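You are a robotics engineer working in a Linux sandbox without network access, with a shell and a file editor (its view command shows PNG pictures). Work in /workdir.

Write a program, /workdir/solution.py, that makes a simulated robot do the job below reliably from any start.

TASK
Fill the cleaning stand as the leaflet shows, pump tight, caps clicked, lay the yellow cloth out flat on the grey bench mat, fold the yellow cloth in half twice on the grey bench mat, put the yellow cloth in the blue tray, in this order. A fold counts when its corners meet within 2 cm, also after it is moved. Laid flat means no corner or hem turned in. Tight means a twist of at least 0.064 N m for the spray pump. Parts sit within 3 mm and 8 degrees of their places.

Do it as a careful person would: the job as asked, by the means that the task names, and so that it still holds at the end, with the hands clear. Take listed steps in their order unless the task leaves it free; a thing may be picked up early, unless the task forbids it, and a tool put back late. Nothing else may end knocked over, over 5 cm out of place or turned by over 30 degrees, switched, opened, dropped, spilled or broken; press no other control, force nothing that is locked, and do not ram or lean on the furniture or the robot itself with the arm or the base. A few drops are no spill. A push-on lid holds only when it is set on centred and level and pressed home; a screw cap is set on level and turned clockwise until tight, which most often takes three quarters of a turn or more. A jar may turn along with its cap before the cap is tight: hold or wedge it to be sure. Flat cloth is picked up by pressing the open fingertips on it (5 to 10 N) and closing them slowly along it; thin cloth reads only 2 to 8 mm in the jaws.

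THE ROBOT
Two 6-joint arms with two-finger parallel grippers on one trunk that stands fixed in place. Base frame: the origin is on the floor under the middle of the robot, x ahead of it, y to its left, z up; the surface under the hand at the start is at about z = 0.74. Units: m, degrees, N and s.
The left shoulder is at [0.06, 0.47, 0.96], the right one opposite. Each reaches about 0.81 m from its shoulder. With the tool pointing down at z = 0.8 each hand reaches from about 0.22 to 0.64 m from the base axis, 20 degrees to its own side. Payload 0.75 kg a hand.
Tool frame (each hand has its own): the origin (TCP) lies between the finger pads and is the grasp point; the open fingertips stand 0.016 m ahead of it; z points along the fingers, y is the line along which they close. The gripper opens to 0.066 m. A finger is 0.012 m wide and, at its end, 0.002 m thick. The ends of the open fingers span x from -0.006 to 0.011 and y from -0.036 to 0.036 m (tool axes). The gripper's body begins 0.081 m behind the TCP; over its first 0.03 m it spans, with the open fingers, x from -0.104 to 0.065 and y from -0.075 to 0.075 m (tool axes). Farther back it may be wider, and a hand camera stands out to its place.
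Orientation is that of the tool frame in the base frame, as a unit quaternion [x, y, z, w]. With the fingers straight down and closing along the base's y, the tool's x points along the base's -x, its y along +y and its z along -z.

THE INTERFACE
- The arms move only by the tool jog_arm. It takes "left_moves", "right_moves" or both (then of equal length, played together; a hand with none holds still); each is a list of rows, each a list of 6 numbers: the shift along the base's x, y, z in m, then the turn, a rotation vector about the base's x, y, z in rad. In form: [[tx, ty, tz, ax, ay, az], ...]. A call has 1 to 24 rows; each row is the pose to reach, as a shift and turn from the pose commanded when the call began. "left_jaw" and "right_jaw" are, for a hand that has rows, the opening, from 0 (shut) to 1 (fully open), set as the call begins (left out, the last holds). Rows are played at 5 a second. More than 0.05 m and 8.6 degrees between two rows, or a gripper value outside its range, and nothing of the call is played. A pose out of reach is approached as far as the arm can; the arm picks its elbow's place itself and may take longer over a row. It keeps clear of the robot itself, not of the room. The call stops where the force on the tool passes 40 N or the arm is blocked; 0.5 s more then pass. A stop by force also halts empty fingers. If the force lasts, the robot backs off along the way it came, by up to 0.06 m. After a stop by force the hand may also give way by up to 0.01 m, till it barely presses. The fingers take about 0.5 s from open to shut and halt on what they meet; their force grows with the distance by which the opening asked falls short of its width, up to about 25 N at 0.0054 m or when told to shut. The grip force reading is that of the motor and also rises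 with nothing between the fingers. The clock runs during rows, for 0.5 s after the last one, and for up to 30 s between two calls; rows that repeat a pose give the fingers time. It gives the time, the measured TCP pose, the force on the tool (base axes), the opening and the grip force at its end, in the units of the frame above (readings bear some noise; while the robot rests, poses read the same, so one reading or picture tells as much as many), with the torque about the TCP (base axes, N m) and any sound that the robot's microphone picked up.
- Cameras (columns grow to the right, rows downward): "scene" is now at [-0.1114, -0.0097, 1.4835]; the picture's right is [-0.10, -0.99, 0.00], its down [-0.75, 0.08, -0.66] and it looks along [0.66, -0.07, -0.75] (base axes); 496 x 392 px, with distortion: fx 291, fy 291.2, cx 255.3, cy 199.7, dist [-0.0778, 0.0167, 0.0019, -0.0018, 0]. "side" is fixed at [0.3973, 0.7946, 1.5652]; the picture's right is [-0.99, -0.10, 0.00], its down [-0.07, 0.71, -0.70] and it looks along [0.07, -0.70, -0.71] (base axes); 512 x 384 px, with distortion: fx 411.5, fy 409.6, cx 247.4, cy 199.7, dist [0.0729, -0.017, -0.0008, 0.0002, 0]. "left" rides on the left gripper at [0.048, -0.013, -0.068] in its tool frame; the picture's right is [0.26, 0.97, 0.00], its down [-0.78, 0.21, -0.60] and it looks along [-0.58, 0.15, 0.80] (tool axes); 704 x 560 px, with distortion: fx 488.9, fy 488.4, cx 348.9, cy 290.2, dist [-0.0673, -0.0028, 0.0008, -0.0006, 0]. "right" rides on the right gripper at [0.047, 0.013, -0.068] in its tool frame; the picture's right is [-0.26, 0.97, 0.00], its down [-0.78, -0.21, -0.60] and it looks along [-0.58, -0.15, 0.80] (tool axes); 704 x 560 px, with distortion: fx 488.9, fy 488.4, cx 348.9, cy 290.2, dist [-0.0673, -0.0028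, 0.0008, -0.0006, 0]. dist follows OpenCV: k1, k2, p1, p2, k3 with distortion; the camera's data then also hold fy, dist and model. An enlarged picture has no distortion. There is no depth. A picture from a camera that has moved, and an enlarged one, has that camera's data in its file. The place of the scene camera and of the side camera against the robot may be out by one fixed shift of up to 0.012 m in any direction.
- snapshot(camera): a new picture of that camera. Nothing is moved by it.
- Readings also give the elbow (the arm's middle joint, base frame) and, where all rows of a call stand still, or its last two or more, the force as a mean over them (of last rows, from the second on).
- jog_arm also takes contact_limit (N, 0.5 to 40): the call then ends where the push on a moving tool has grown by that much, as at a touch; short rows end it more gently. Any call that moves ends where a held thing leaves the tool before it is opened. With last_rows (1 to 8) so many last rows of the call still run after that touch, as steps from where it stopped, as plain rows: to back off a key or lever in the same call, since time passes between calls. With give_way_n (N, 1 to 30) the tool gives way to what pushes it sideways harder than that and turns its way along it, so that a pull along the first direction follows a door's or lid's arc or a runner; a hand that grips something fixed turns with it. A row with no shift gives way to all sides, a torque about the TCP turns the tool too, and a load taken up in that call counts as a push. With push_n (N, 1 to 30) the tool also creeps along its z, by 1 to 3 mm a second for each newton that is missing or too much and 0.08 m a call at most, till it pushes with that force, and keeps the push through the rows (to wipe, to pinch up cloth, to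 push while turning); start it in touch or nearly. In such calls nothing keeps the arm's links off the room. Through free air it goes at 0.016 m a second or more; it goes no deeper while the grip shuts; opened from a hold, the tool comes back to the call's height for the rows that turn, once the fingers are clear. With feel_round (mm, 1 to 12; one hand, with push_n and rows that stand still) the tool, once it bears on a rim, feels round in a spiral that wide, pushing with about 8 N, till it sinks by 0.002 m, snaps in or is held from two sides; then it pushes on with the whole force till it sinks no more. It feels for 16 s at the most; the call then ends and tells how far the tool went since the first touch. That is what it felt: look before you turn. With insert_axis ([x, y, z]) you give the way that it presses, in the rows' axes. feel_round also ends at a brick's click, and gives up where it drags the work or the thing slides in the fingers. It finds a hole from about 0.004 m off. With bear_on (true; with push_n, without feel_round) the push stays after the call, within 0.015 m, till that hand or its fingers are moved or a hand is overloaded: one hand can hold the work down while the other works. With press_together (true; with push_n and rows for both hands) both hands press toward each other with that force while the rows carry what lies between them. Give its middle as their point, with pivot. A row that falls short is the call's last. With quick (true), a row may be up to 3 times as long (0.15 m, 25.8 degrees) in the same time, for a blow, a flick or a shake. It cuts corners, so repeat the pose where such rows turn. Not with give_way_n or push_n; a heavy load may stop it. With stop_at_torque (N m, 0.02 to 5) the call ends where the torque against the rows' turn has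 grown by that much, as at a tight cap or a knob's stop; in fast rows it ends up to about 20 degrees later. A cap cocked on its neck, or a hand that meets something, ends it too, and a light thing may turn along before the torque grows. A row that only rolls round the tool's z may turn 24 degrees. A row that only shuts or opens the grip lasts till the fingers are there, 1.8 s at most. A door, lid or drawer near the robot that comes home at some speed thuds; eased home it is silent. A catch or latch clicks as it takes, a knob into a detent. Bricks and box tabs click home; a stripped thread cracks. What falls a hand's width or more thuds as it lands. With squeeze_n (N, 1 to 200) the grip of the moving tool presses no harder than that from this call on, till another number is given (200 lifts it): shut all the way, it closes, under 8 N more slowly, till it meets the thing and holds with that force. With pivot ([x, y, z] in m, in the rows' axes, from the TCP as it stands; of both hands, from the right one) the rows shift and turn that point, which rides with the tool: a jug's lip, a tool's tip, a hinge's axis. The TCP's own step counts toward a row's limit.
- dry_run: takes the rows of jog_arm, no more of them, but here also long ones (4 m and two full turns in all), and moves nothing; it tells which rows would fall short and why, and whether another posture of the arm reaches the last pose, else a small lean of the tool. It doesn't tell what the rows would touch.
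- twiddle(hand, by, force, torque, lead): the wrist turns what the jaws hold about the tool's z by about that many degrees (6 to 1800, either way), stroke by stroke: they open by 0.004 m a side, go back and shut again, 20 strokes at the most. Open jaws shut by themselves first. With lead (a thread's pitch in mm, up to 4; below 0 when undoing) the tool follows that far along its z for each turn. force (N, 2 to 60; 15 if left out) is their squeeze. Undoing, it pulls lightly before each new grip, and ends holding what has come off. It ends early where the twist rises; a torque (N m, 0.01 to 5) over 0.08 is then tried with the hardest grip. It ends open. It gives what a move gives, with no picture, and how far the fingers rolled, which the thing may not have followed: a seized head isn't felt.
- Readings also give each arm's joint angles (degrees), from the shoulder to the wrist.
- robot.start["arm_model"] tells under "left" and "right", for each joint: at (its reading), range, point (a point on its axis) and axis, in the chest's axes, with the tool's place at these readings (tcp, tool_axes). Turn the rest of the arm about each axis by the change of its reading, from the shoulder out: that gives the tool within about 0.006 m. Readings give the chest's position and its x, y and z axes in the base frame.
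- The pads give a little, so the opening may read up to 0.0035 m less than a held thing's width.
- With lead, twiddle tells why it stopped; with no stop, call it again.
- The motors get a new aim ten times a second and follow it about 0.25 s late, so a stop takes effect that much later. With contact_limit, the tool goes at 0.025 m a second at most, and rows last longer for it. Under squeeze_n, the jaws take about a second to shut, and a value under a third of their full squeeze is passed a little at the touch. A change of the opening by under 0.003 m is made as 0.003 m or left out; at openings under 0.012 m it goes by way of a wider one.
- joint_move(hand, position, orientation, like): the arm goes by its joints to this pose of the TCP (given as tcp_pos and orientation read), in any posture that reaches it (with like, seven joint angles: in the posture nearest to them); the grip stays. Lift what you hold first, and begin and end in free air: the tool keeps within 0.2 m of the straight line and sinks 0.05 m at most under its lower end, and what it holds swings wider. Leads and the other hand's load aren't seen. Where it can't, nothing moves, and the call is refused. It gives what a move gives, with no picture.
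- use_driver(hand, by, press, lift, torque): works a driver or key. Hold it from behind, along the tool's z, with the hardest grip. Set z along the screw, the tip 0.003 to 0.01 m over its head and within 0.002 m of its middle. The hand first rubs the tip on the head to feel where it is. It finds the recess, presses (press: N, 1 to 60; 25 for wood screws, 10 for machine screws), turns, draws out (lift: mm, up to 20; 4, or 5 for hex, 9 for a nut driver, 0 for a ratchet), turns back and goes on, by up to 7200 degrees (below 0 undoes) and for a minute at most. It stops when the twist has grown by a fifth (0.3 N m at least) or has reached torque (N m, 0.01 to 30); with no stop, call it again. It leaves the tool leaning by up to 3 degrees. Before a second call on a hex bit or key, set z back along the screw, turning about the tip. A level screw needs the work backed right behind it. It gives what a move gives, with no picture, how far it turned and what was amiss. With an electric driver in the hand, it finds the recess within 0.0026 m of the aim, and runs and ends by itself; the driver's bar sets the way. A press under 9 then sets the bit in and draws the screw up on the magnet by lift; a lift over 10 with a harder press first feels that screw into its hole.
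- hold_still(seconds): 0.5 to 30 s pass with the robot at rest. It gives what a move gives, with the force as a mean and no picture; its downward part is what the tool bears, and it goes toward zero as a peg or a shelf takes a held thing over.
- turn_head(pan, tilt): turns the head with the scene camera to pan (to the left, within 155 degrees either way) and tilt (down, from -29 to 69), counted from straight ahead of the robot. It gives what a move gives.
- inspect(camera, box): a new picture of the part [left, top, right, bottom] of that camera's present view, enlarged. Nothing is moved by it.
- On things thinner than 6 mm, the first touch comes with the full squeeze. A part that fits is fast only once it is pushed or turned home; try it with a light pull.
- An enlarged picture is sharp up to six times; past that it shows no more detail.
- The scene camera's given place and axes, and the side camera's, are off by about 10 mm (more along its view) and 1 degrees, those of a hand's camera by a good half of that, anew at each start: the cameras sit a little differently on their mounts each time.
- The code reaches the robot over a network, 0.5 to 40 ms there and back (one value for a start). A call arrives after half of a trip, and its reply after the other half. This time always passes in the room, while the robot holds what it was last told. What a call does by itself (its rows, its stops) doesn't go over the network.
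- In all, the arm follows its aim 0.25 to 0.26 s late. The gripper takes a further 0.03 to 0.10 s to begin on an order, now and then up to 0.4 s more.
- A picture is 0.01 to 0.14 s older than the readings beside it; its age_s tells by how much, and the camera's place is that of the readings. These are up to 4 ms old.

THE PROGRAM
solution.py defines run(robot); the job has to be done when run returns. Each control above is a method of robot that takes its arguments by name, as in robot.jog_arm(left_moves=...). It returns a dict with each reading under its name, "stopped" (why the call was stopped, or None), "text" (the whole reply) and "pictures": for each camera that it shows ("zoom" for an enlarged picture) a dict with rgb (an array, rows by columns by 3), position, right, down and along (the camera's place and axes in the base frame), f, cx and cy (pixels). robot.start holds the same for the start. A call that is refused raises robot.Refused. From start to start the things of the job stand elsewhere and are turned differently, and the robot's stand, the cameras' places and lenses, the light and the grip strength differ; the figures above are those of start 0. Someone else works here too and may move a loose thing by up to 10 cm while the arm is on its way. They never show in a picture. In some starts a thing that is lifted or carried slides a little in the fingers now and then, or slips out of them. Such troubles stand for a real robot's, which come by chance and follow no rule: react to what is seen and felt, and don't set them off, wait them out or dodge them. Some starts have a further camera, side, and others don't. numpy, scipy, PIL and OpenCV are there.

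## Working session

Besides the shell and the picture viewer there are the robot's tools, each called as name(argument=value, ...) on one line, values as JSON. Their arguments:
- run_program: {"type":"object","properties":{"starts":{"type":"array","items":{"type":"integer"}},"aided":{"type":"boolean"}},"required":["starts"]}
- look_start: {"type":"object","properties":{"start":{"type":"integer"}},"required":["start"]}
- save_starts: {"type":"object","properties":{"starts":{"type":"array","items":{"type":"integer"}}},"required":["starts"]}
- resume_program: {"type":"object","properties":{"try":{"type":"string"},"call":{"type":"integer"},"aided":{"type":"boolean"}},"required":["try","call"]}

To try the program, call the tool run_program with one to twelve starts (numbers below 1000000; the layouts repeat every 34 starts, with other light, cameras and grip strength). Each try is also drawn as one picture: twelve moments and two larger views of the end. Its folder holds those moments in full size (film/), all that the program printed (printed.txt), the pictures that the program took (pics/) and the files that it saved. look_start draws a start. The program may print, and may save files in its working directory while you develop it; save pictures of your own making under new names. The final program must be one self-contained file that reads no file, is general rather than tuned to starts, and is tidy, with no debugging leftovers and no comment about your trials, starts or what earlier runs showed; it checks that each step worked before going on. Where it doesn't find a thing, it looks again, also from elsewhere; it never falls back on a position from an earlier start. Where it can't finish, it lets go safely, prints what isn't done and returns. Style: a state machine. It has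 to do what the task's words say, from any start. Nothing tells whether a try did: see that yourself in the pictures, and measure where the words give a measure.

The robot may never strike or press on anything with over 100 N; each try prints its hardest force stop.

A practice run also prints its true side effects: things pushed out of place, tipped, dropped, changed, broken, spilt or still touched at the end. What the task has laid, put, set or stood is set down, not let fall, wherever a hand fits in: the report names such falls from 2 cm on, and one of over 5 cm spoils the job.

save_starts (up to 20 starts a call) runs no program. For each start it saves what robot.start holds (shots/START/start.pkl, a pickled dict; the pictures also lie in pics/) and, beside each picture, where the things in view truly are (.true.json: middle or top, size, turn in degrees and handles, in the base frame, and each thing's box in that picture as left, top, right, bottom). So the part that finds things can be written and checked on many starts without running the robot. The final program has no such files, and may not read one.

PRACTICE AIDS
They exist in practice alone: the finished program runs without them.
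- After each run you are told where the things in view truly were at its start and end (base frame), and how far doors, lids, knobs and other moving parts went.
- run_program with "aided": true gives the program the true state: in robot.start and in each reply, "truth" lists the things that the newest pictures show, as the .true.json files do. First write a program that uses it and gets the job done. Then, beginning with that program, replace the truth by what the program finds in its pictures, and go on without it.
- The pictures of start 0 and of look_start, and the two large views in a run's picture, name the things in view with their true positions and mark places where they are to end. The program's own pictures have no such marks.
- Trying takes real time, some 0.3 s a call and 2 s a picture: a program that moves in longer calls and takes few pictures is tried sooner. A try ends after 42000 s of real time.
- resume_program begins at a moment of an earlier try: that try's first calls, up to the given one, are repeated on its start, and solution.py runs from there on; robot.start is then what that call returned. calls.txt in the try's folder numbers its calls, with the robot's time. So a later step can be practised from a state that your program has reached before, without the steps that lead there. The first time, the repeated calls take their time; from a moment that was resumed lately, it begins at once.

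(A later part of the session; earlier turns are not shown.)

```bash
cd /workdir; cp -r parts parts_013; python3 - <<'EOF'
import re
def sub(f,a,b):
    s=open(f).read(); assert s.count(a)==1,(f,a,s.count(a)); open(f,'w').write(s.replace(a,b))
f='parts/p40_arm.py'
sub(f,'''        self.force = np.array(reply[self.hand + "_contact_force"])
''','''        self.force = np.array(reply[self.hand + "_contact_force"])
        self.torque = np.array(reply[self.hand + "_wrist_torque"])
''')
sub(f,'''    def poised(self, way):
        """The joint aims at which the arm rests where it is, just short of pushing that way."""
        sag, band = self.give(self.q)
        return self.q - sag + 0.7 * band * np.tanh(20 * way @ jacobian(self.hand, self.q)[:3])

''','')
s=open(f).read()
a=s.index('        count = max(len(own) for own in aims.values())'); b=s.index('        pending = {hand: own[1:]')
s=s[:a]+'''        rows = {hand: [self.arms[hand].aim] for hand in aims}
        for k in range(max(len(own) for own in aims.values())):
            for parts in itertools.count(1):
                legs = {hand: np.linspace(rows[hand][-1], own[min(k, len(own) - 1)], parts + 1) for hand, own in aims.items()}
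                if all(fits_rows(hand, leg) for hand, leg in legs.items()):
                    break
            for hand, leg in legs.items():
                rows[hand] += list(leg[1:])
'''+s[b:]
open(f,'w').write(s)
sub(f,'''            stopped = self.call("jog_arm", **arguments)["stopped"]
''','''            reply = self.call("jog_arm", **arguments)
            stopped = reply["stopped"] or ("a pose was out of reach" if "out of reach" in reply["text"] else None)
''')
sub(f,'''        """The robot has changed the arm's aim by itself, to about where the arm is."""
        arm = self.arms[hand]
        arm.aim, arm.anchored = arm.q.copy(), False
''','''        """The robot has changed the arm's aim by itself, to about the one that keeps the arm where it is."""
        arm = self.arms[hand]
        arm.aim, arm.anchored = arm.q - arm.give(arm.q)[0], False
''')
sub(f,'''class Arm:
''','''def fits_rows(hand, aims):
    """Whether each step between these joint aims is short enough for a row."""
    poses = [forward(hand, aim) for aim in aims]
    steps = np.array([start.offset_to(end) for start, end in zip(poses, poses[1:])])
    return length(steps[:, :3]).max() < ROW_SHIFT and length(steps[:, 3:]).max() < ROW_TURN


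class Arm:
''')
f='parts/p72_mover.py'
s=open(f).read(); s=s[:s.index('    def withdraw')]+'''    def withdraw(self, hand):
        """Open the fingers and take the hand up and away, from wherever it has come to a stop."""
        arm = self.cell.arms[hand]
        if length(arm.pose.p - PARKED[hand].p) > 0.03:
            if arm.width < 0.055:
                self.cell.grip({hand: arm.width + 0.012}, 2, squeeze_n=200)
            back = arm.pose * HOVER
            rise = UP * max(0, TABLE + 0.15 - arm.pose.p[2])
            high = pulled_in(hand, back.shifted(rise + 0.03 * unit(at_height(PARKED[hand].p - back.p, 0))))
            self.cell.play({hand: arm.aims_along(straight(hand, arm.pose, back, 0.012) + straight(hand, back, high, 0.025))})
            self.cell.anchor(hand, high)
            try:
                self.park([hand])
            except Trouble:
                self.cell.anchor(hand, PARKED[hand])


'''
open(f,'w').write(s)
f='parts/p75_stand.py'
sub(f,'''COLLAR_GRIP = 0.0645, 0.011, 0.001
THREAD_LEAD, THREAD_TRAVEL = 0.0028 / (360 * DEG), 0.0045
STROKE_STEP, TURN_BETWEEN_LOOKS = 8 * DEG, 400 * DEG
TIGHT_TWIST, BOTTLE_PLAY = 0.15, 0.006
''','''COLLAR_GRIP, COLLAR_SQUEEZE = (0.0645, 0.014, 0.002), 16
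STROKE_STEP, TURN_BETWEEN_LOOKS = 8 * DEG, 300 * DEG
THREAD_TRAVEL, BOTTLE_PLAY = 0.0045, 0.006
TIGHT_TWIST, TWIST_READINGS = 0.145, 5
''')
sub(f,'''        self.hand, self.load, self.origin = "left", None, None
''','''        self.hand, self.load, self.origin = "left", None, None
        self.twists = []
''')
s=open(f).read()
a=s.index('    def put_back(self):'); b=s.index('    def tool_for(')
s=s[:a]+'''    def put_back(self):
        """Put the load, if there is one, down where it was taken; if that has failed before, right below the hand."""
        grip, origin = self.load, self.origin
        if grip:
            self.origin = None
            if origin:
                self.carry(origin.shifted(UP * 0.028))
                self.glide((origin, 0.007))
            else:
                drop = (self.arm.pose * grip.held).world(grip.part.skin)[:, 2].min() - TABLE
                path = straight(self.hand, self.arm.pose, self.arm.pose.shifted(-UP * drop), 0.007)
                self.cell.play({self.hand: self.arm.aims_along(path)}, contact_limit=20)
            self.let_go(grip.opening(0.012))

'''+s[b:]
a=s.index('    def twist(self'); b=s.index('    def screwed_down(')
s=s[:a]+'''    def wedging(self, aim, force):
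        """The joint aim, with the wrist led aside so that one finger jams the bottle in its hole with that force."""
        side = unit(at_height(forward(self.hand, aim).R[:, 1], 0))
        wrist = jacobian(self.hand, aim)[:3, 3:5]
        lead = np.linalg.lstsq(wrist, side * BOTTLE_PLAY, rcond=None)[0] + COMPLIANCE[3:5] * (force * side @ wrist)
        return aim + np.r_[0, 0, 0, lead, 0]

    def feels_tight(self):
        """Whether the twist has stayed high over the last readings."""
        return len(self.twists) >= TWIST_READINGS and np.mean(self.twists[-TWIST_READINGS:]) > TIGHT_TWIST

    def twist(self, tools, wedge):
        """Turn the held pump through these poses and read the twist on the way; returns how many it went through."""
        arm, done = self.arm, 0
        aims = arm.aims_along(tools)
        for rows in np.array_split(aims, max(1, len(aims) // 6)):
            if self.cell.play({self.hand: [self.wedging(aim, wedge) for aim in rows]}) or arm.width < 0.015:
                raise Trouble("the pump has slipped in the fingers")
            done += len(rows)
            self.twists.append(-arm.torque @ arm.pose.R[:, 2])
            note("  twisted", done, "%.2f" % self.twists[-1], tools[done - 1].offset_to(arm.pose)[:3] * 1e3, arm.force, arm.width)
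            probe("twist")
            if self.feels_tight():
                break
        self.cell.play({self.hand: [aims[done - 1]]})
        return done

    def tighten(self, wedge):
        """Screw the pump on, stroke by stroke, till it feels tight or it is time to look at it."""
        self.use("left")
        grip, tools = self.screwing_stroke()
        first = self.hover_over(grip, tools[0], 0.014)
        tools = [tool.shifted(first.p - tools[0].p) for tool in tools]
        turned = 0
        while True:
            self.reach_round(grip, tools[0])
            self.close_on(grip, COLLAR_SQUEEZE)
            done = self.twist(tools, wedge)
            turned += done * STROKE_STEP
            if self.feels_tight() or turned > TURN_BETWEEN_LOOKS:
                return self.let_go(grip.opening(0.014))
            self.cell.grip({self.hand: grip.opening(0.014)})
            self.cell.follow({self.hand: [tool.toward(tool * HOVER, 0.2) for tool in tools[done - 1::-1]]})

'''+s[b:]
open(f,'w').write(s)
f='parts/p90_job.py'
sub(f,'''        stopped = self.fitter.tighten(wedge=min(3 + 2.5 * self.tries["tighten", self.name], 11))
        down = self.fitter.screwed_down()
        note("  screwed", stopped, down * 1e3)
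        probe("mounted", self.name)
        if down > THREAD_TRAVEL and stopped:
            self.fastened.add(self.name)
''','''        fitter = self.fitter
        fitter.tighten(wedge=min(8 + self.tries["tighten", self.name], 13))
        down = fitter.screwed_down()
        note("  screwed", fitter.feels_tight(), down * 1e3)
        probe("mounted", self.name)
        if fitter.feels_tight():
            fitter.twists.clear()
            if down > THREAD_TRAVEL:
                self.fastened.add(self.name)
''')
sub(f,'"tighten": 6','"tighten": 8')
EOF
cd dev; python3 - <<'EOF'
from harness import read_log
import numpy as np
from scipy.spatial.transform import Rotation
L=read_log('/workdir/runs/013_start1')
for n in (72,82):
    e=L[n][1]; print(e['left_wrist_torque'],Rotation.from_quat(e['left_orientation']).as_matrix()[:,2].round(2))
EOF
```

```text
[0.18, -0.14, 0.08] [-0.05 -0.07 -1.  ]
[0.36, 0.49, 0.14] [-0.05 -0.06 -1.  ]
```

```bash
cd /workdir/dev; python3 - <<'EOF'
from harness import read_log
import numpy as np,glob,re
from scipy.spatial.transform import Rotation
np.set_printoptions(precision=2,suppress=True,linewidth=200)
free=[]
for d in sorted(glob.glob('/workdir/runs/013_*')):
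    L=read_log(d); out=[]; lines=open(d+'/notes.txt').read().split('\n')
    for i,l in enumerate(lines):
        if 'twisted' in l and 'TRUE twist' in lines[i+1]:
            e=L[int(l[1:].split()[0])][1]
            if e['stopped']: continue
            z=Rotation.from_quat(e['left_orientation']).as_matrix()[:,2]; T=np.array(e['left_wrist_torque'])
            m=re.search(r'lag (\S+).* z (\S+)',lines[i+1]); out.append('%.2f/%.2f/%s/%s'%(T[2],-T@z,m[1],m[2][-2:]))
    print(d[-7:],' '.join(out))
    for name,e in L[1:]:
        if name=='jog_arm' and 'left_moves' in e['args'] and not e['stopped']:
            mv=np.array(e['args']['left_moves'])
            if len(mv)>3 and np.abs(mv[-1,:3]).max()<0.03 and abs(mv[-1,5]-mv[-2,5])>0.1 and e['left_grip_width']>0.03:
                z=Rotation.from_quat(e['left_orientation']).as_matrix()[:,2]; free.append(-np.array(e['left_wrist_torque'])@z)
print('free',np.array(free))
EOF
```

```text
_start1 0.08/0.08/0.76/07 0.14/0.19/0.95/06
start10 0.06/0.07/0.30/08 0.10/0.10/0.52/08 0.05/0.04/0.41/06
start15 0.09/0.09/0.68/07 0.11/0.09/0.59/06 0.15/0.12/0.90/04
start16 0.03/0.02/0.44/09 0.01/0.00/0.04/12
start25 0.06/0.03/0.18/11 -0.03/-0.03/0.31/09 0.07/-0.02/0.14/08 0.03/-0.05/0.45/07 0.01/-0.07/0.17/06 0.12/0.04/1.26/08
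start38 0.09/0.09/0.49/07 0.06/0.07/1.28/07
start71 0.11/0.11/0.44/07 0.16/0.15/0.47/05
_start8 0.27/0.27/1.25/07 -0.03/-0.03/1.44/06 0.22/0.20/2.44/05
free [-0.03 -0.06 -0.01 -0.03 -0.03 -0.03 -0.02 -0.03 -0.02 -0.05 -0.05 -0.04 -0.03 -0.02  0.   -0.08 -0.01  0.   -0.02 -0.05 -0.04 -0.02 -0.   -0.02 -0.02  0.   -0.07 -0.01 -0.02 -0.01 -0.04 -0.06  0.05]
```

```bash
cd /workdir; cat > parts/p85_cloth.py <<'EOF'
# ---------------------------------------------------------------- holding the cloth

TIP = Pose(FINGERTIP, np.eye(3))
PEEK = Pose([0.05, 0, -0.09], np.eye(3))
# How far a hand with the cloth in it may lean outward from its shoulder and sideways, the least first.
LEANS = sorted(itertools.product(np.arange(-24, 77, 4) * DEG, np.arange(-32, 33, 8) * DEG),
               key=lambda lean: np.hypot(lean[0], 1.5 * lean[1]))
SIDE = {"left": 1, "right": -1}
AHEAD, LEFT = np.eye(3)[:2]
ARMS_GAP = 0.035


class Pinch:
    """A hold on a hem: one fingertip starts just outside it, the other one a bite inside."""

    def __init__(self, hem, inward, bite, layers=1):
        self.inward, self.bite, self.layers, self.opening = inward, bite, layers, bite + 0.008
        self.spot = at_height(hem + inward * (bite - self.opening / 2), TABLE)
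        self.cost, self.tool, self.yaw, self.pinned = np.inf, None, 0.0, None

    def tool_at(self, yaw, tilt):
        """The tool with its open fingertips on the table, the outer one lower by the cloth's thickness."""
        R = tool_down(yaw, tilt)
        R = turn(np.cross(self.closing(R), UP) * (self.layers * LAYER - 0.001) / self.opening) @ R
        return Pose(at_height(self.spot - R @ FINGERTIP, TABLE + fingertip_drop(R, self.opening)), R)

    def closing(self, R):
        """The way from the outer finger to the inner one."""
        return R[:, 1] * np.sign(R[:, 1] @ self.inward)

    def shift(self, shift):
        self.spot, self.tool = self.spot + at_height(shift, 0), self.tool.shifted(at_height(shift, 0))


class Holder(Mover):
    """Takes hold of the cloth, carries it and lets it go."""

    def __init__(self, bench):
        super().__init__(bench)
        self.holding = []

    def look(self, layers=1):
        """The cloth's whole outline, with the hands out of the way."""
        self.park()
        rough = Outline(self.cell.view("scene"))
        view = self.cell.view("scene", rough.points, 0.04)
        self.bench.mark_cloth([view])
        return Outline(view, layers)

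    def tip(self, hand):
        return self.cell.arms[hand].pose * TIP

    def arms_gap(self, poses, width):
        """How far the arms keep apart, both truly and as the robot reckons it from its readings."""
        if len(poses) < 2:
            return np.inf
        read = {hand: forward(hand, inverse(hand, poses[hand]) - self.cell.calibration.offsets(hand)) for hand in HANDS}
        skins = [[arm_skin(hand, both[hand], width) for hand in HANDS] for both in (poses, read)]
        return min(cKDTree(left).query(right)[0].min() for left, right in skins)

    def plan_pinch(self, hand, pinch, most_skew, end=None):
        """Give the pinch the best tool pose there is; end is a place and a turn that the wrist has to get to."""
        ways = [(abs(tilt) + abs(skew) * 45 / most_skew, bearing(pinch.inward) + (skew + flip) * DEG, tilt * DEG)
                for skew in range(-most_skew, most_skew + 1, 15) for flip in (-90, 90) for tilt in range(-24, 45, 4)]
        for cost, yaw, tilt in sorted(ways):
            tool = pinch.tool_at(yaw, tilt)
            if cost < pinch.cost and all(within_reach(hand, pose, 20 * DEG) for pose in (tool, tool * PEEK)):
                cost += posture_cost(hand, tool)
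                if end:
                    first, last = inverse(hand, tool)[5], inverse(hand, Pose(end[0], tool_down(yaw + end[1])))[5]
                    cost += abs(last) / DEG / 10 + 1000 * (abs(last) > 150 * DEG or abs(last - first) > np.pi)
                if cost < min(pinch.cost, 500):
                    room = self.bench.arm_room(hand, tool, pinch.opening, ["cloth"])
                    cost += 15 * (room < 0.005)
                    if room > 0.001 and cost < pinch.cost:
                        pinch.cost, pinch.tool, pinch.yaw = cost, tool, yaw
        return pinch

    def held_at(self, hand, tip, R):
        """The tool with its fingertips there that leans least from R, within reach and clear of the things."""
        outward = unit(at_height(tip - SHOULDER[hand], 0))
        for out, aside in LEANS:
            pose = Pose(tip, turn(np.cross(outward, UP) * out + outward * aside) @ R) * TIP.inverse()
            if (within_reach(hand, pose, 22 * DEG) and 16 * DEG < inverse(hand, pose)[4] < 116 * DEG
                    and self.bench.arm_room(hand, pose, 0.025, ["cloth"]) > 0.003):
                return pose
        raise Trouble(f"the {hand} hand cannot hold the cloth where it has to")

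    def posed(self, pinches, tips, turning=0.0, upright=True):
        """Tool poses that have the pinched spots at these places, turned by that much."""
        poses = {hand: self.held_at(hand, tips[hand], rot_z(turning) @ (tool_down(pinch.yaw) if upright else pinch.tool.R))
                 for hand, pinch in pinches.items()}
        if self.arms_gap(poses, 0.01) < ARMS_GAP:
            raise Trouble("the hands would come too near each other")
        return poses

    def sweep(self, waypoints, step=0.03):
        """Lead the fingertips straight from one set of tool poses to the next, and check that they keep the cloth."""
        arms = self.cell.arms
        paths = {hand: [arms[hand].pose] for hand in waypoints[0]}
        for poses in waypoints:
            legs = {hand: (path[-1] * TIP, poses[hand] * TIP) for hand, path in paths.items()}
            shares = max((eased(start.offset_to(end), step) for start, end in legs.values()), key=len)
            for hand, (start, end) in legs.items():
                paths[hand] += [start.toward(end, share) * TIP.inverse() for share in shares]
        self.cell.follow({hand: path[1:] for hand, path in paths.items()})
        note("  swept", [(hand, (arms[hand].pose.p - path[-1].p) * 1e3, arms[hand].width) for hand, path in paths.items()])
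        if any(arms[hand].width < 0.0008 for hand in self.holding):
            raise Trouble("the cloth has slipped out of the fingers")

    def peek(self, pinches):
        """Go above the pinches with open fingers; returns the outline that each hand's camera sees."""
        self.park(set(HANDS) - set(pinches))
        self.travel({hand: pinch.tool * PEEK for hand, pinch in pinches.items()}, JAW_SPAN)
        return {hand: Outline(self.cell.view(hand), pinch.layers) for hand, pinch in pinches.items()}

    def take(self, pinches):
        """Press the open fingertips on the cloth, close them along it and lift it a little."""
        cell, arms = self.cell, self.cell.arms
        above = {z: {hand: pinch.tool.shifted(UP * z * MM) for hand, pinch in pinches.items()} for z in (70, 35, 20, 1)}
        cell.move_both(above[70], 0.03, {hand: pinch.opening for hand, pinch in pinches.items()}, squeeze_n=200)
        self.sweep([above[20]], 0.02)
        self.sweep([above[1]], 0.008)
        pressing = list(pinches)
        for _ in range(4):
            before = {hand: arms[hand].pose.p[2] for hand in pressing}
            cell.play({hand: [arms[hand].aim + arms[hand].pushing(-UP * 4)] for hand in pressing})
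            note("  press", [(hand, (arms[hand].pose.p - pinches[hand].tool.p) * 1e3, arms[hand].force) for hand in pressing])
            pressing = [hand for hand in pressing if arms[hand].force[2] < 12
                        and min(before[hand] - 0.0015, pinches[hand].tool.p[2] + 0.002) < arms[hand].pose.p[2] - 0
                        and False or arms[hand].force[2] < 12 and (before[hand] - arms[hand].pose.p[2] > 0.0015
                        or arms[hand].pose.p[2] > pinches[hand].tool.p[2] + 0.002)]
            if not pressing:
                break
        for hand, pinch in pinches.items():
            pinch.pinned = self.tip(hand).p + pinch.closing(arms[hand].pose.R) * arms[hand].width / 2
        self.holding = list(pinches)
        self.close_slowly(pinches)
        note("  pinched", [(hand, (arms[hand].pose.p - pinches[hand].tool.p) * 1e3, arms[hand].width) for hand in pinches])
        self.sweep([above[35]], 0.015)
        for hand in pinches:
            if not arms[hand].anchored:
                cell.anchor(hand, arms[hand].pose.shifted(UP * 0.015))
        probe("taken")

    def close_slowly(self, pinches):
        for share in (0.65, 0.3, 0):
            self.cell.grip({hand: pinch.opening * share for hand, pinch in pinches.items()}, 1 if share else 2)

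    def let_go(self, outward=np.zeros(3)):
        """Open the fingers, stroke the held hem that way, and lift them off."""
        hands = self.holding
        self.cell.grip({hand: self.cell.arms[hand].width + 0.018 for hand in hands}, 2, squeeze_n=200)
        self.holding = []
        tips = {hand: self.tip(hand) for hand in hands}
        self.sweep([{hand: self.held_at(hand, tip.p + shift, tip.R) for hand, tip in tips.items()}
                    for shift in (outward + UP * 0.008, outward + UP * 0.07)], 0.02)

    def put_down(self):
        """Lower whatever is held of the cloth, clear of the things if that can be done, and let go of it."""
        hands, self.holding = [hand for hand in self.holding if self.cell.arms[hand].width > 0.0008], []
        if hands:
            tips = {hand: self.tip(hand) for hand in hands}
            self.sweep([{hand: self.held_at(hand, at_height(tip.p, TABLE + 0.03), tip.R) for hand, tip in tips.items()}])
            self.holding = hands
            self.let_go()


# ---------------------------------------------------------------- spreading the cloth

BITE, BESIDE = 0.035, 0.016
HANGING = CLOTH_SIDE - BITE


def turning_to_square(left, right):
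    """How far two corners have to be turned to lie side by side."""
    return wrap(np.pi / 2 - bearing(left.place - right.place))


def laying_line(start, end, hanging):
    """Distances along the table and heights through which a hanging cloth is laid down taut, with a drag at first."""
    slack = max(start - end - hanging - 0.02, 0)
    return [(start, hanging + 0.002), (start - 0.028, hanging - 0.01), (start - slack - 0.06, hanging - 0.04),
            (end + 0.06, 0.06), (end, 0.014)]


class Spreader(Holder):
    """Gets the cloth flat by hanging it from two corners, or by drawing one corner out."""

    def __init__(self, bench):
        super().__init__(bench)
        self.chance = np.random.default_rng(0)

    def work_place(self):
        """The middle of the near hem, for a cloth that lies clear of the things and near to both hands."""
        bench = self.bench
        steps = np.linspace(0, CLOTH_SIDE, 16)
        square = np.array([[x, y - CLOTH_SIDE / 2, 0.01] for x in steps for y in steps])
        nearest, tray = max(bench.mat_point(0.008, 0)[0], PLATFORM_EDGE[0] + 0.085), bench.things["tray"].pose.p
        places = [np.array([nearest + x, tray[1] + y, TABLE]) for x in (0, 0.01) for y in np.arange(0.24, 0.42, 0.005)]
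        return max(places, key=lambda place: min(bench.room(square + place, ["cloth"]).min(), 0.04)
                   - 0.05 * abs(place[1]) + 0.02 * place[0])

    def choices(self, outline, place, stuck):
        """The corners and pairs of corners by which to take the cloth, each with its worth, the best first."""
        def trust(corner):
            return 0.1 + 0.9 * corner.quality

        options = []
        for corner in outline.corners:
            pull = at_height(place + LEFT * 0.13 - corner.place, 0)
            gain = ramp(length(pull), 0.03, 0.1) * (1 - 0.5 * unit(pull) @ corner.inward) / 1.5
            options.append((trust(corner) * (1 + corner.sharpness if stuck else 0.25 * gain + 0.02), (corner,)))
        for pair in itertools.permutations(outline.corners, 2):
            if 0.12 < length(pair[0].place - pair[1].place) < 0.33:
                run = min(outline.run_between(*pair), outline.run_between(*pair[::-1]))
                ease = 1 - 0.15 * abs(turning_to_square(*pair)) - (pair[0].place[0] + pair[1].place[0]) / 2 + place[0]
                options.append((trust(pair[0]) * trust(pair[1]) * ease * (0.1 + np.exp(-((run - CLOTH_SIDE) / 0.07) ** 2)), pair))
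        return options

    def open_up(self, outline, boldness, stuck):
        """Do the likeliest thing to get the cloth flat; with more boldness, unlikelier things get their turn."""
        place = self.work_place()
        options = [(worth * np.exp(boldness * self.chance.normal()), corners)
                   for worth, corners in self.choices(outline, place, stuck)]
        for worth, corners in sorted(options, key=lambda option: -option[0]):
            try:
                pinches, waypoints = self.plan_hang(place, *corners) if len(corners) == 2 else self.plan_drag(place, *corners, stuck)
            except Trouble:
                continue
            note("  ACTION", worth, [(c.place[:2], c.quality) for c in corners], {h: p.cost for h, p in pinches.items()}, "stuck", stuck)
            for (hand, near), corner in zip(self.peek(pinches).items(), corners):
                tip = corner.place + corner.inward * 0.006
                seen = near.height_on_ray(outline.view.pose.p, tip)
                if seen is None:
                    raise Trouble("the cloth is not where it was")
                pinches[hand].shift(seen - tip)
            self.take(pinches)
            self.sweep(waypoints)
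            if len(corners) == 2:
                self.lay_out(pinches, place, turning_to_square(*corners))
            return self.let_go(-AHEAD * 0.01)
        raise Trouble("no corner of the cloth is within reach")

    def plan_drag(self, place, corner, stuck):
        """One hand draws a corner to the near left of the work place; a stuck cloth is hung and turned on the way."""
        goal = place + [0.035, 0.125, 0.014]
        bite = self.chance.uniform(0.02, 0.03) if stuck else 0.044
        far = place + [0.25, -0.12, 0] if stuck else corner.place
        turning = wrap(bearing(far - goal) - bearing(corner.inward))
        turning = wrap(2 * turning + np.pi) / 2 if stuck else np.clip(turning, -70 * DEG, 70 * DEG)
        options = {hand: self.plan_pinch(hand, Pinch(corner.place, corner.inward, bite), 15 if stuck else 90, (goal, turning))
                   for hand in HANDS}
        hand = min(HANDS, key=lambda hand: options[hand].cost)
        if not options[hand].tool:
            raise Trouble("the corner is out of reach")
        pinches, spot = {hand: options[hand]}, options[hand].spot
        if stuck:
            middle = place + AHEAD * 0.15
            stations = [((spot + middle) / 2 + UP * 0.2, 0), (middle + UP * 0.42, 0.5), (far + UP * 0.4, 1),
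                        (far + (goal - far) * 0.3 + UP * 0.27, 1), (goal, 1)]
        else:
            rise = 0.03 + 0.12 * ramp(unit(goal - spot) @ corner.inward, 0, 0.7)
            stations = [(spot + (goal - spot) * share + UP * z, share) for share, z in ((0.2, rise), (0.6, rise), (1, 0))]
        return pinches, [self.posed(pinches, {hand: tip}, turning * share) for tip, share in stations]

    def plan_hang(self, place, *pair):
        """Both hands lift a corner each, and bring them side by side over the work place."""
        turning, along = turning_to_square(*pair), unit(pair[0].place - pair[1].place)
        if abs(turning) > 125 * DEG:
            raise Trouble("the arms would cross")
        pinches = {}
        for hand, corner in zip(HANDS, pair):
            hem = corner.edges[np.argmax(corner.edges @ along * -SIDE[hand])]
            inward = np.cross(hem, UP) * np.sign(np.cross(hem, UP) @ corner.inward)
            pinch = Pinch(corner.place + (corner.inward @ hem) * hem * BESIDE * 1.4, inward, BITE)
            pinches[hand] = self.plan_pinch(hand, pinch, 90, (place + LEFT * SIDE[hand] * 0.135, turning))
        if not all(pinch.tool for pinch in pinches.values()) or ARMS_GAP > min(
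                self.arms_gap({hand: pinches[hand].tool * back for hand in HANDS}, JAW_SPAN) for back in (UNTURNED, PEEK)):
            raise Trouble("the corners are out of reach")
        start, gap = (pinches["left"].spot + pinches["right"].spot) / 2, length(pinches["left"].spot - pinches["right"].spot)
        waypoints = []
        for share, z in ((0, 0.12), (0.3, 0.2), (0.65, 0.27), (1, HANGING + 0.055)):
            middle, half = start + (place + AHEAD * 0.15 - start) * share + UP * z, (gap + (0.22 - gap) * share) / 2
            tips = {hand: middle + rot_z(turning * share) @ along * SIDE[hand] * half for hand in HANDS}
            waypoints.append(self.posed(pinches, tips, turning * share))
        self.plan_lay(pinches, place, 0.13, turning)
        return pinches, waypoints

    def level_with(self, pinches, place, half, turning, ahead, z):
        """Tool poses for a hem that hangs square to the work place."""
        return self.posed(pinches, {hand: place + [ahead, SIDE[hand] * half, z] for hand in HANDS}, turning)

    def plan_lay(self, pinches, place, half, turning):
        """The way on which the hanging cloth is laid down toward the robot, from as far ahead as there is room."""
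        hem = np.outer(np.linspace(-1, 1, 16) * CLOTH_SIDE / 2, LEFT) + place + UP * 0.01
        for ahead in np.arange(0.36, 0.265, -0.01):
            if self.bench.room(hem + AHEAD * ahead, ["cloth", "tray"]).min() > 0.008:
                spots = [(ahead, HANGING + 0.03)] + laying_line(ahead, min(BITE, ahead - 0.28), HANGING)
                try:
                    return [self.level_with(pinches, place, half, turning, *spot) for spot in spots]
                except Trouble:
                    continue
        raise Trouble("there is no room to lay the cloth out")

    def half_gap(self):
        return length(self.tip("left").p - self.tip("right").p) / 2

    def pull_taut(self, pinches, place, turning):
        """Take the hands apart till the cloth holds them back; returns whether it did within one side's length."""
        lags = []
        for half in np.arange(0.117, CLOTH_SIDE / 2 + 0.005, 0.007):
            self.sweep([self.level_with(pinches, place, half, turning, 0.15, HANGING + 0.055)])
            lags.append(half - self.half_gap())
            note("  stretch", half * 2e3, self.half_gap() * 2e3)
            if lags[-1] > min(min(lags) + 0.004, 0.009):
                return True
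        return False

    def lay_out(self, pinches, place, turning):
        """Pull the held hem taut and lay the cloth down; corners that prove to be opposite are not laid side by side."""
        taut = self.pull_taut(pinches, place, turning)
        probe("hang")
        if not taut:
            self.cell.grip({"right": 0.04}, 2)
            self.holding, pinches = ["left"], {"left": pinches["left"]}
            self.park(["right"])
            stations = [(0.15, 0.08, 0.42), (0.22, -0.05, 0.4), (0.16, 0, 0.27), (0.035, 0.125, 0.014)]
            return self.sweep([self.posed(pinches, {"left": place + station}, turning) for station in stations])
        waypoints = self.plan_lay(pinches, place, self.half_gap() - 0.001, turning)
        note("  lay from", (waypoints[0]["left"] * TIP).p[0] - place[0])
        self.sweep(waypoints[:1], 0.025)
        self.cell.grip(dict.fromkeys(HANDS, 0), 3)
        self.sweep(waypoints[1:], 0.015)
        probe("laid")


# ---------------------------------------------------------------- folding the cloth and putting it away

FOLD_LIFT, FOLD_SLIDE = 0.19, 0.115
FOLD_BITE, FLAP_LOSS, STRIP_HOLD = 0.035, 0.003, 0.045
STACK_BITE = 0.052


class Folder(Spreader):
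    """Folds the flat cloth corner to corner, and lays the folded cloth in the tray."""

    def __init__(self, bench):
        super().__init__(bench)
        self.open_sides = [AHEAD, -LEFT]

    def plan_fold(self, quad, holds, layers):
        """Pinches on the quad's first side; holds tells for each hand at which end, and how far from that corner."""
        along = unit(quad[1] - quad[0])
        inward, pinches = np.cross(UP, along), {}
        for hand, (end, beside) in holds.items():
            pinch = Pinch(quad[end] + along * beside * (1 - 2 * end), inward, FOLD_BITE, layers)
            pinches[hand] = self.plan_pinch(hand, pinch, 30)
            try:
                if pinch.tool:
                    last = self.held_at(hand, pinch.spot + inward * 0.16 + UP * 0.015, pinch.tool.R)
                    pinch.cost += angle_between(last.R[:, 2], pinch.tool.R[:, 2]) / DEG
            except Trouble:
                pinch.cost = np.inf
        return pinches

    def sight_corner(self, hand, outline, pinch, place, inward):
        """The corner that a pinch belongs to, as the hand's camera sees it; the pinch is moved along with it."""
        seen = corner_near([outline], place, inward, 0.02)
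        note("  corner", hand, None if seen is None else (seen - place) * 1e3)
        if seen is not None:
            pinch.shift(seen - place)
            return seen
        line = pinch.spot + np.outer(np.arange(-0.06, 0.02, 0.001), pinch.inward) + UP * pinch.layers * LAYER
        hem = line[outline.view.pick(outline.mask, outline.view.project(line)).argmax()]
        off = (hem - pinch.spot) @ pinch.inward + pinch.bite - pinch.opening / 2
        if abs(off) > 0.015:
            raise Trouble("the cloth is not where it was")
        pinch.shift(pinch.inward * off)
        return place + pinch.inward * off

    def sight_ends(self, guesses, reach, layers):
        """Where the ends of the side that lies on the table are; the hands' cameras go before the head's."""
        along = unit(guesses[1] - guesses[0])
        ways, found = [unit(along * side - np.cross(UP, along)) for side in (1, -1)], [None, None]
        for cameras in (self.holding, ["scene"]):
            if any(place is None for place in found):
                outlines = [Outline(self.cell.view(camera, *((guesses, 0.08) if camera == "scene" else ())), layers)
                            for camera in cameras]
                found = [corner_near(outlines, guess, way, reach) if place is None else place
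                         for place, guess, way in zip(found, guesses, ways)]
                note("  ends", cameras, [f if f is None else (f - g)[:2] * 1e3 for f, g in zip(found, guesses)])
        shifts = [place - guess for place, guess in zip(found, guesses) if place is not None]
        return np.array(found) if len(shifts) == 2 else guesses + sum(shifts)

    def fold(self, quad, holds, layers, short=0.0):
        """Take the quad's first side, lift it so that the opposite side slides nearer, and lay it on that."""
        pinches = self.plan_fold(quad, holds, layers)
        if max(pinch.cost for pinch in pinches.values()) == np.inf:
            raise Trouble("the hem is out of reach")
        note("  FOLD", {h: (p.cost, p.spot) for h, p in pinches.items()}, FOLD_BITE, holds)
        along = unit(quad[1] - quad[0])
        inward = np.cross(UP, along)
        corners = {hand: self.sight_corner(hand, near, pinches[hand], quad[holds[hand][0]],
                                           unit(inward + along * (1 - 2 * holds[hand][0])))
                   for hand, near in self.peek(pinches).items()}
        self.take(pinches)
        flaps = {hand: pinch.pinned - corners[hand] for hand, pinch in pinches.items()}
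        note("  flaps", {h: (f @ inward * 1e3, f @ along * 1e3) for h, f in flaps.items()})

        def short_of(ends, back, z):
            """Tool poses that far short of where the held corners would come to lie on the ends."""
            turning = wrap(bearing(ends[1] - ends[0]) - bearing(along))
            tips = {hand: ends[holds[hand][0]] + rot_z(turning) @ (along * (flap @ along) - inward * (flap @ inward - FLAP_LOSS + back + short))
                    for hand, flap in flaps.items()}
            return self.posed(pinches, {hand: at_height(tip, TABLE + z) for hand, tip in tips.items()}, turning, upright=False)

        lifted = {hand: pinch.spot + inward * 0.03 + UP * FOLD_LIFT for hand, pinch in pinches.items()}
        self.sweep([self.posed(pinches, lifted, upright=False)], 0.02)
        ends = self.sight_ends(quad[[3, 2]] - inward * FOLD_SLIDE, 0.06, layers)
        self.sweep([short_of(ends, 0.125 - short, 0.11), short_of(ends, 0.06, 0.08)], 0.015)
        ends = self.sight_ends(ends, 0.02, layers)
        self.sweep([short_of(ends, 0.012, 0.02 + 2 * layers * LAYER), short_of(ends, 0, 0.009 + 2 * layers * LAYER)], 0.012)
        probe("folded")
        way = np.cross(UP, unit(ends[1] - ends[0]))
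        self.let_go(way * 0.015)
        self.open_sides[layers - 1] = way

    def fold_first(self, outline):
        """Both hands bring the near hem to the far hem."""
        self.fold(outline.quad(), {"left": (0, BESIDE), "right": (1, BESIDE)}, 1)

    def fold_second(self, outline):
        """One hand brings one end of the folded strip to the other, and holds it near the open side to do so."""
        options = [(np.roll(outline.quad(), -first, 0), {hand: (end, STRIP_HOLD)}, extra)
                   for first, end, extra in ((3, 0, 0), (1, 1, 25)) for hand in HANDS]
        quad, holds, _ = min(options, key=lambda option: option[2] + sum(
            pinch.cost for pinch in self.plan_fold(*option[:2], 2).values()))
        self.fold(quad, holds, 2)

    def stow(self, outline):
        """Lift the folded cloth by its four corners and lay it down along the tray's diagonal."""
        quad, tray = outline.quad(), self.bench.things["tray"].pose
        corner = quad[(quad @ sum(self.open_sides)).argmax()]
        inward, diagonal = unit(quad.mean(0) - corner), 2 * length(quad.mean(0) - corner)
        way = max((tray.R @ heading(angle * DEG) for angle in range(45, 360, 90)), key=lambda way: -way @ inward)
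        turning = wrap(bearing(-way) - bearing(inward))
        pinch = self.plan_pinch("right", Pinch(corner, inward, STACK_BITE, 4), 15, (tray.p, turning))
        if not pinch.tool:
            raise Trouble("the folded cloth is out of reach")
        pinches, hanging = {"right": pinch}, diagonal - STACK_BITE
        waypoints = [self.posed(pinches, {"right": pinch.spot + inward * 0.03 + UP * (hanging + 0.05)})]
        line = [(0.125, hanging + 0.04)] + laying_line(0.125, STACK_BITE - 0.01 - diagonal / 2, hanging)
        waypoints += [self.posed(pinches, {"right": tray.p - way * back + UP * (z + 0.016)}, turning) for back, z in line]
        self.sight_corner("right", self.peek(pinches)["right"], pinch, corner, inward)
        self.take(pinches)
        self.sweep(waypoints[:1], 0.015)
        probe("stack up")
        self.sweep(waypoints[1:2], 0.02)
        self.sweep(waypoints[2:], 0.012)
        probe("stack down")
        self.let_go(way * 0.015)
        self.open_sides = [rot_z(turning) @ side for side in self.open_sides]


EOF
python3 - <<'EOF'
def sub(f,a,b):
    s=open(f).read(); assert s.count(a)==1,(f,a,s.count(a)); open(f,'w').write(s.replace(a,b))
f='/workdir/parts/p85_cloth.py'
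s=open(f).read()
a=s.index('        pressing = list(pinches)'); b=s.index('        for hand, pinch in pinches.items():\n            pinch.pinned')
s=s[:a]+'        self.press_down(pinches)\n'+s[b:]
s=s.replace('''    def close_slowly(''','''    def press_down(self, pinches):
        """Push harder, a few newtons at a time, till the fingertips are down and sink no more."""
        arms, pressing = self.cell.arms, list(pinches)
        for _ in range(4):
            before = {hand: arms[hand].pose.p[2] for hand in pressing}
            self.cell.play({hand: [arms[hand].aim + arms[hand].pushing(-UP * 4)] for hand in pressing})
            note("  press", [(hand, (arms[hand].pose.p - pinches[hand].tool.p) * 1e3, arms[hand].force) for hand in pressing])
            pressing = [hand for hand in pressing if arms[hand].force[2] < 12
                        and not before[hand] - 0.0015 < arms[hand].pose.p[2] < pinches[hand].tool.p[2] + 0.002]
            if not pressing:
                break

    def close_slowly(''')
open(f,'w').write(s)
f='/workdir/parts/p80_outline.py'
sub(f,'0.30, 0.003','0.30, 0.004')
sub(f,'''        self.quality *= shown''','''        self.sharpness = ramp(angle, 80 * DEG, 50 * DEG)
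        self.quality *= shown''')
EOF
grep -n "def ramp" -A4 parts/*.py
```

```text
parts/p60_see.py:18:def ramp(values, low, high):
parts/p60_see.py-19-    return np.clip((values - low) / (high - low), 0, 1)
parts/p60_see.py-20-
parts/p60_see.py-21-
parts/p60_see.py-22-def tones(view):
```

```bash
cd /workdir; ls; ls parts dev; wc -l parts/*
```

```text
dev
out
parts
parts_013
pics
runs
shots
solution.py
start0
dev:
__pycache__
build.py
dv.py
e1.py
e2.py
e3.py
e4.py
e5.py
e6.py
e7.py
e_cloth.py
e_common.py
e_probe.py
fit1.py
fit2.py
harness.py
kin.py
lib0.py
mk.py
mont.py
replay.py
sfm.py
t_a.py
t_acc.py
t_bite.py
t_cal.py
t_cl0.py
t_cl1.py
t_col.py
t_cor.py
t_cplan.py
t_crease.py
t_design.py
t_det.py
t_exp.py
t_f.py
t_fing.py
t_fing2.py
t_grip.py
t_k.py
t_lay.py
t_lf.py
t_log.py
t_out.py
t_p2.py
t_p3.py
t_plan.py
t_prof.py
t_prof2.py
t_prof3.py
t_prof4.py
t_q.py
t_r8.py
t_sp.py
t_surv.py
t_tau.py
t_tz.py
t_x.py
tab.py

parts:
p00_base.py
p10_kin.py
p20_body.py
p30_calib.py
p31_fingers.py
p40_arm.py
p50_shapes.py
p55_things.py
p60_see.py
p65_bench.py
p70_plan.py
p72_mover.py
p75_stand.py
p80_outline.py
p85_cloth.py
p90_job.py
   209 parts/p00_base.py
    60 parts/p10_kin.py
    80 parts/p20_body.py
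   166 parts/p30_calib.py
    62 parts/p31_fingers.py
   201 parts/p40_arm.py
   246 parts/p50_shapes.py
   128 parts/p55_things.py
   192 parts/p60_see.py
   140 parts/p65_bench.py
   143 parts/p70_plan.py
    41 parts/p72_mover.py
   331 parts/p75_stand.py
    88 parts/p80_outline.py
   467 parts/p85_cloth.py
   183 parts/p90_job.py
  2737 total
```

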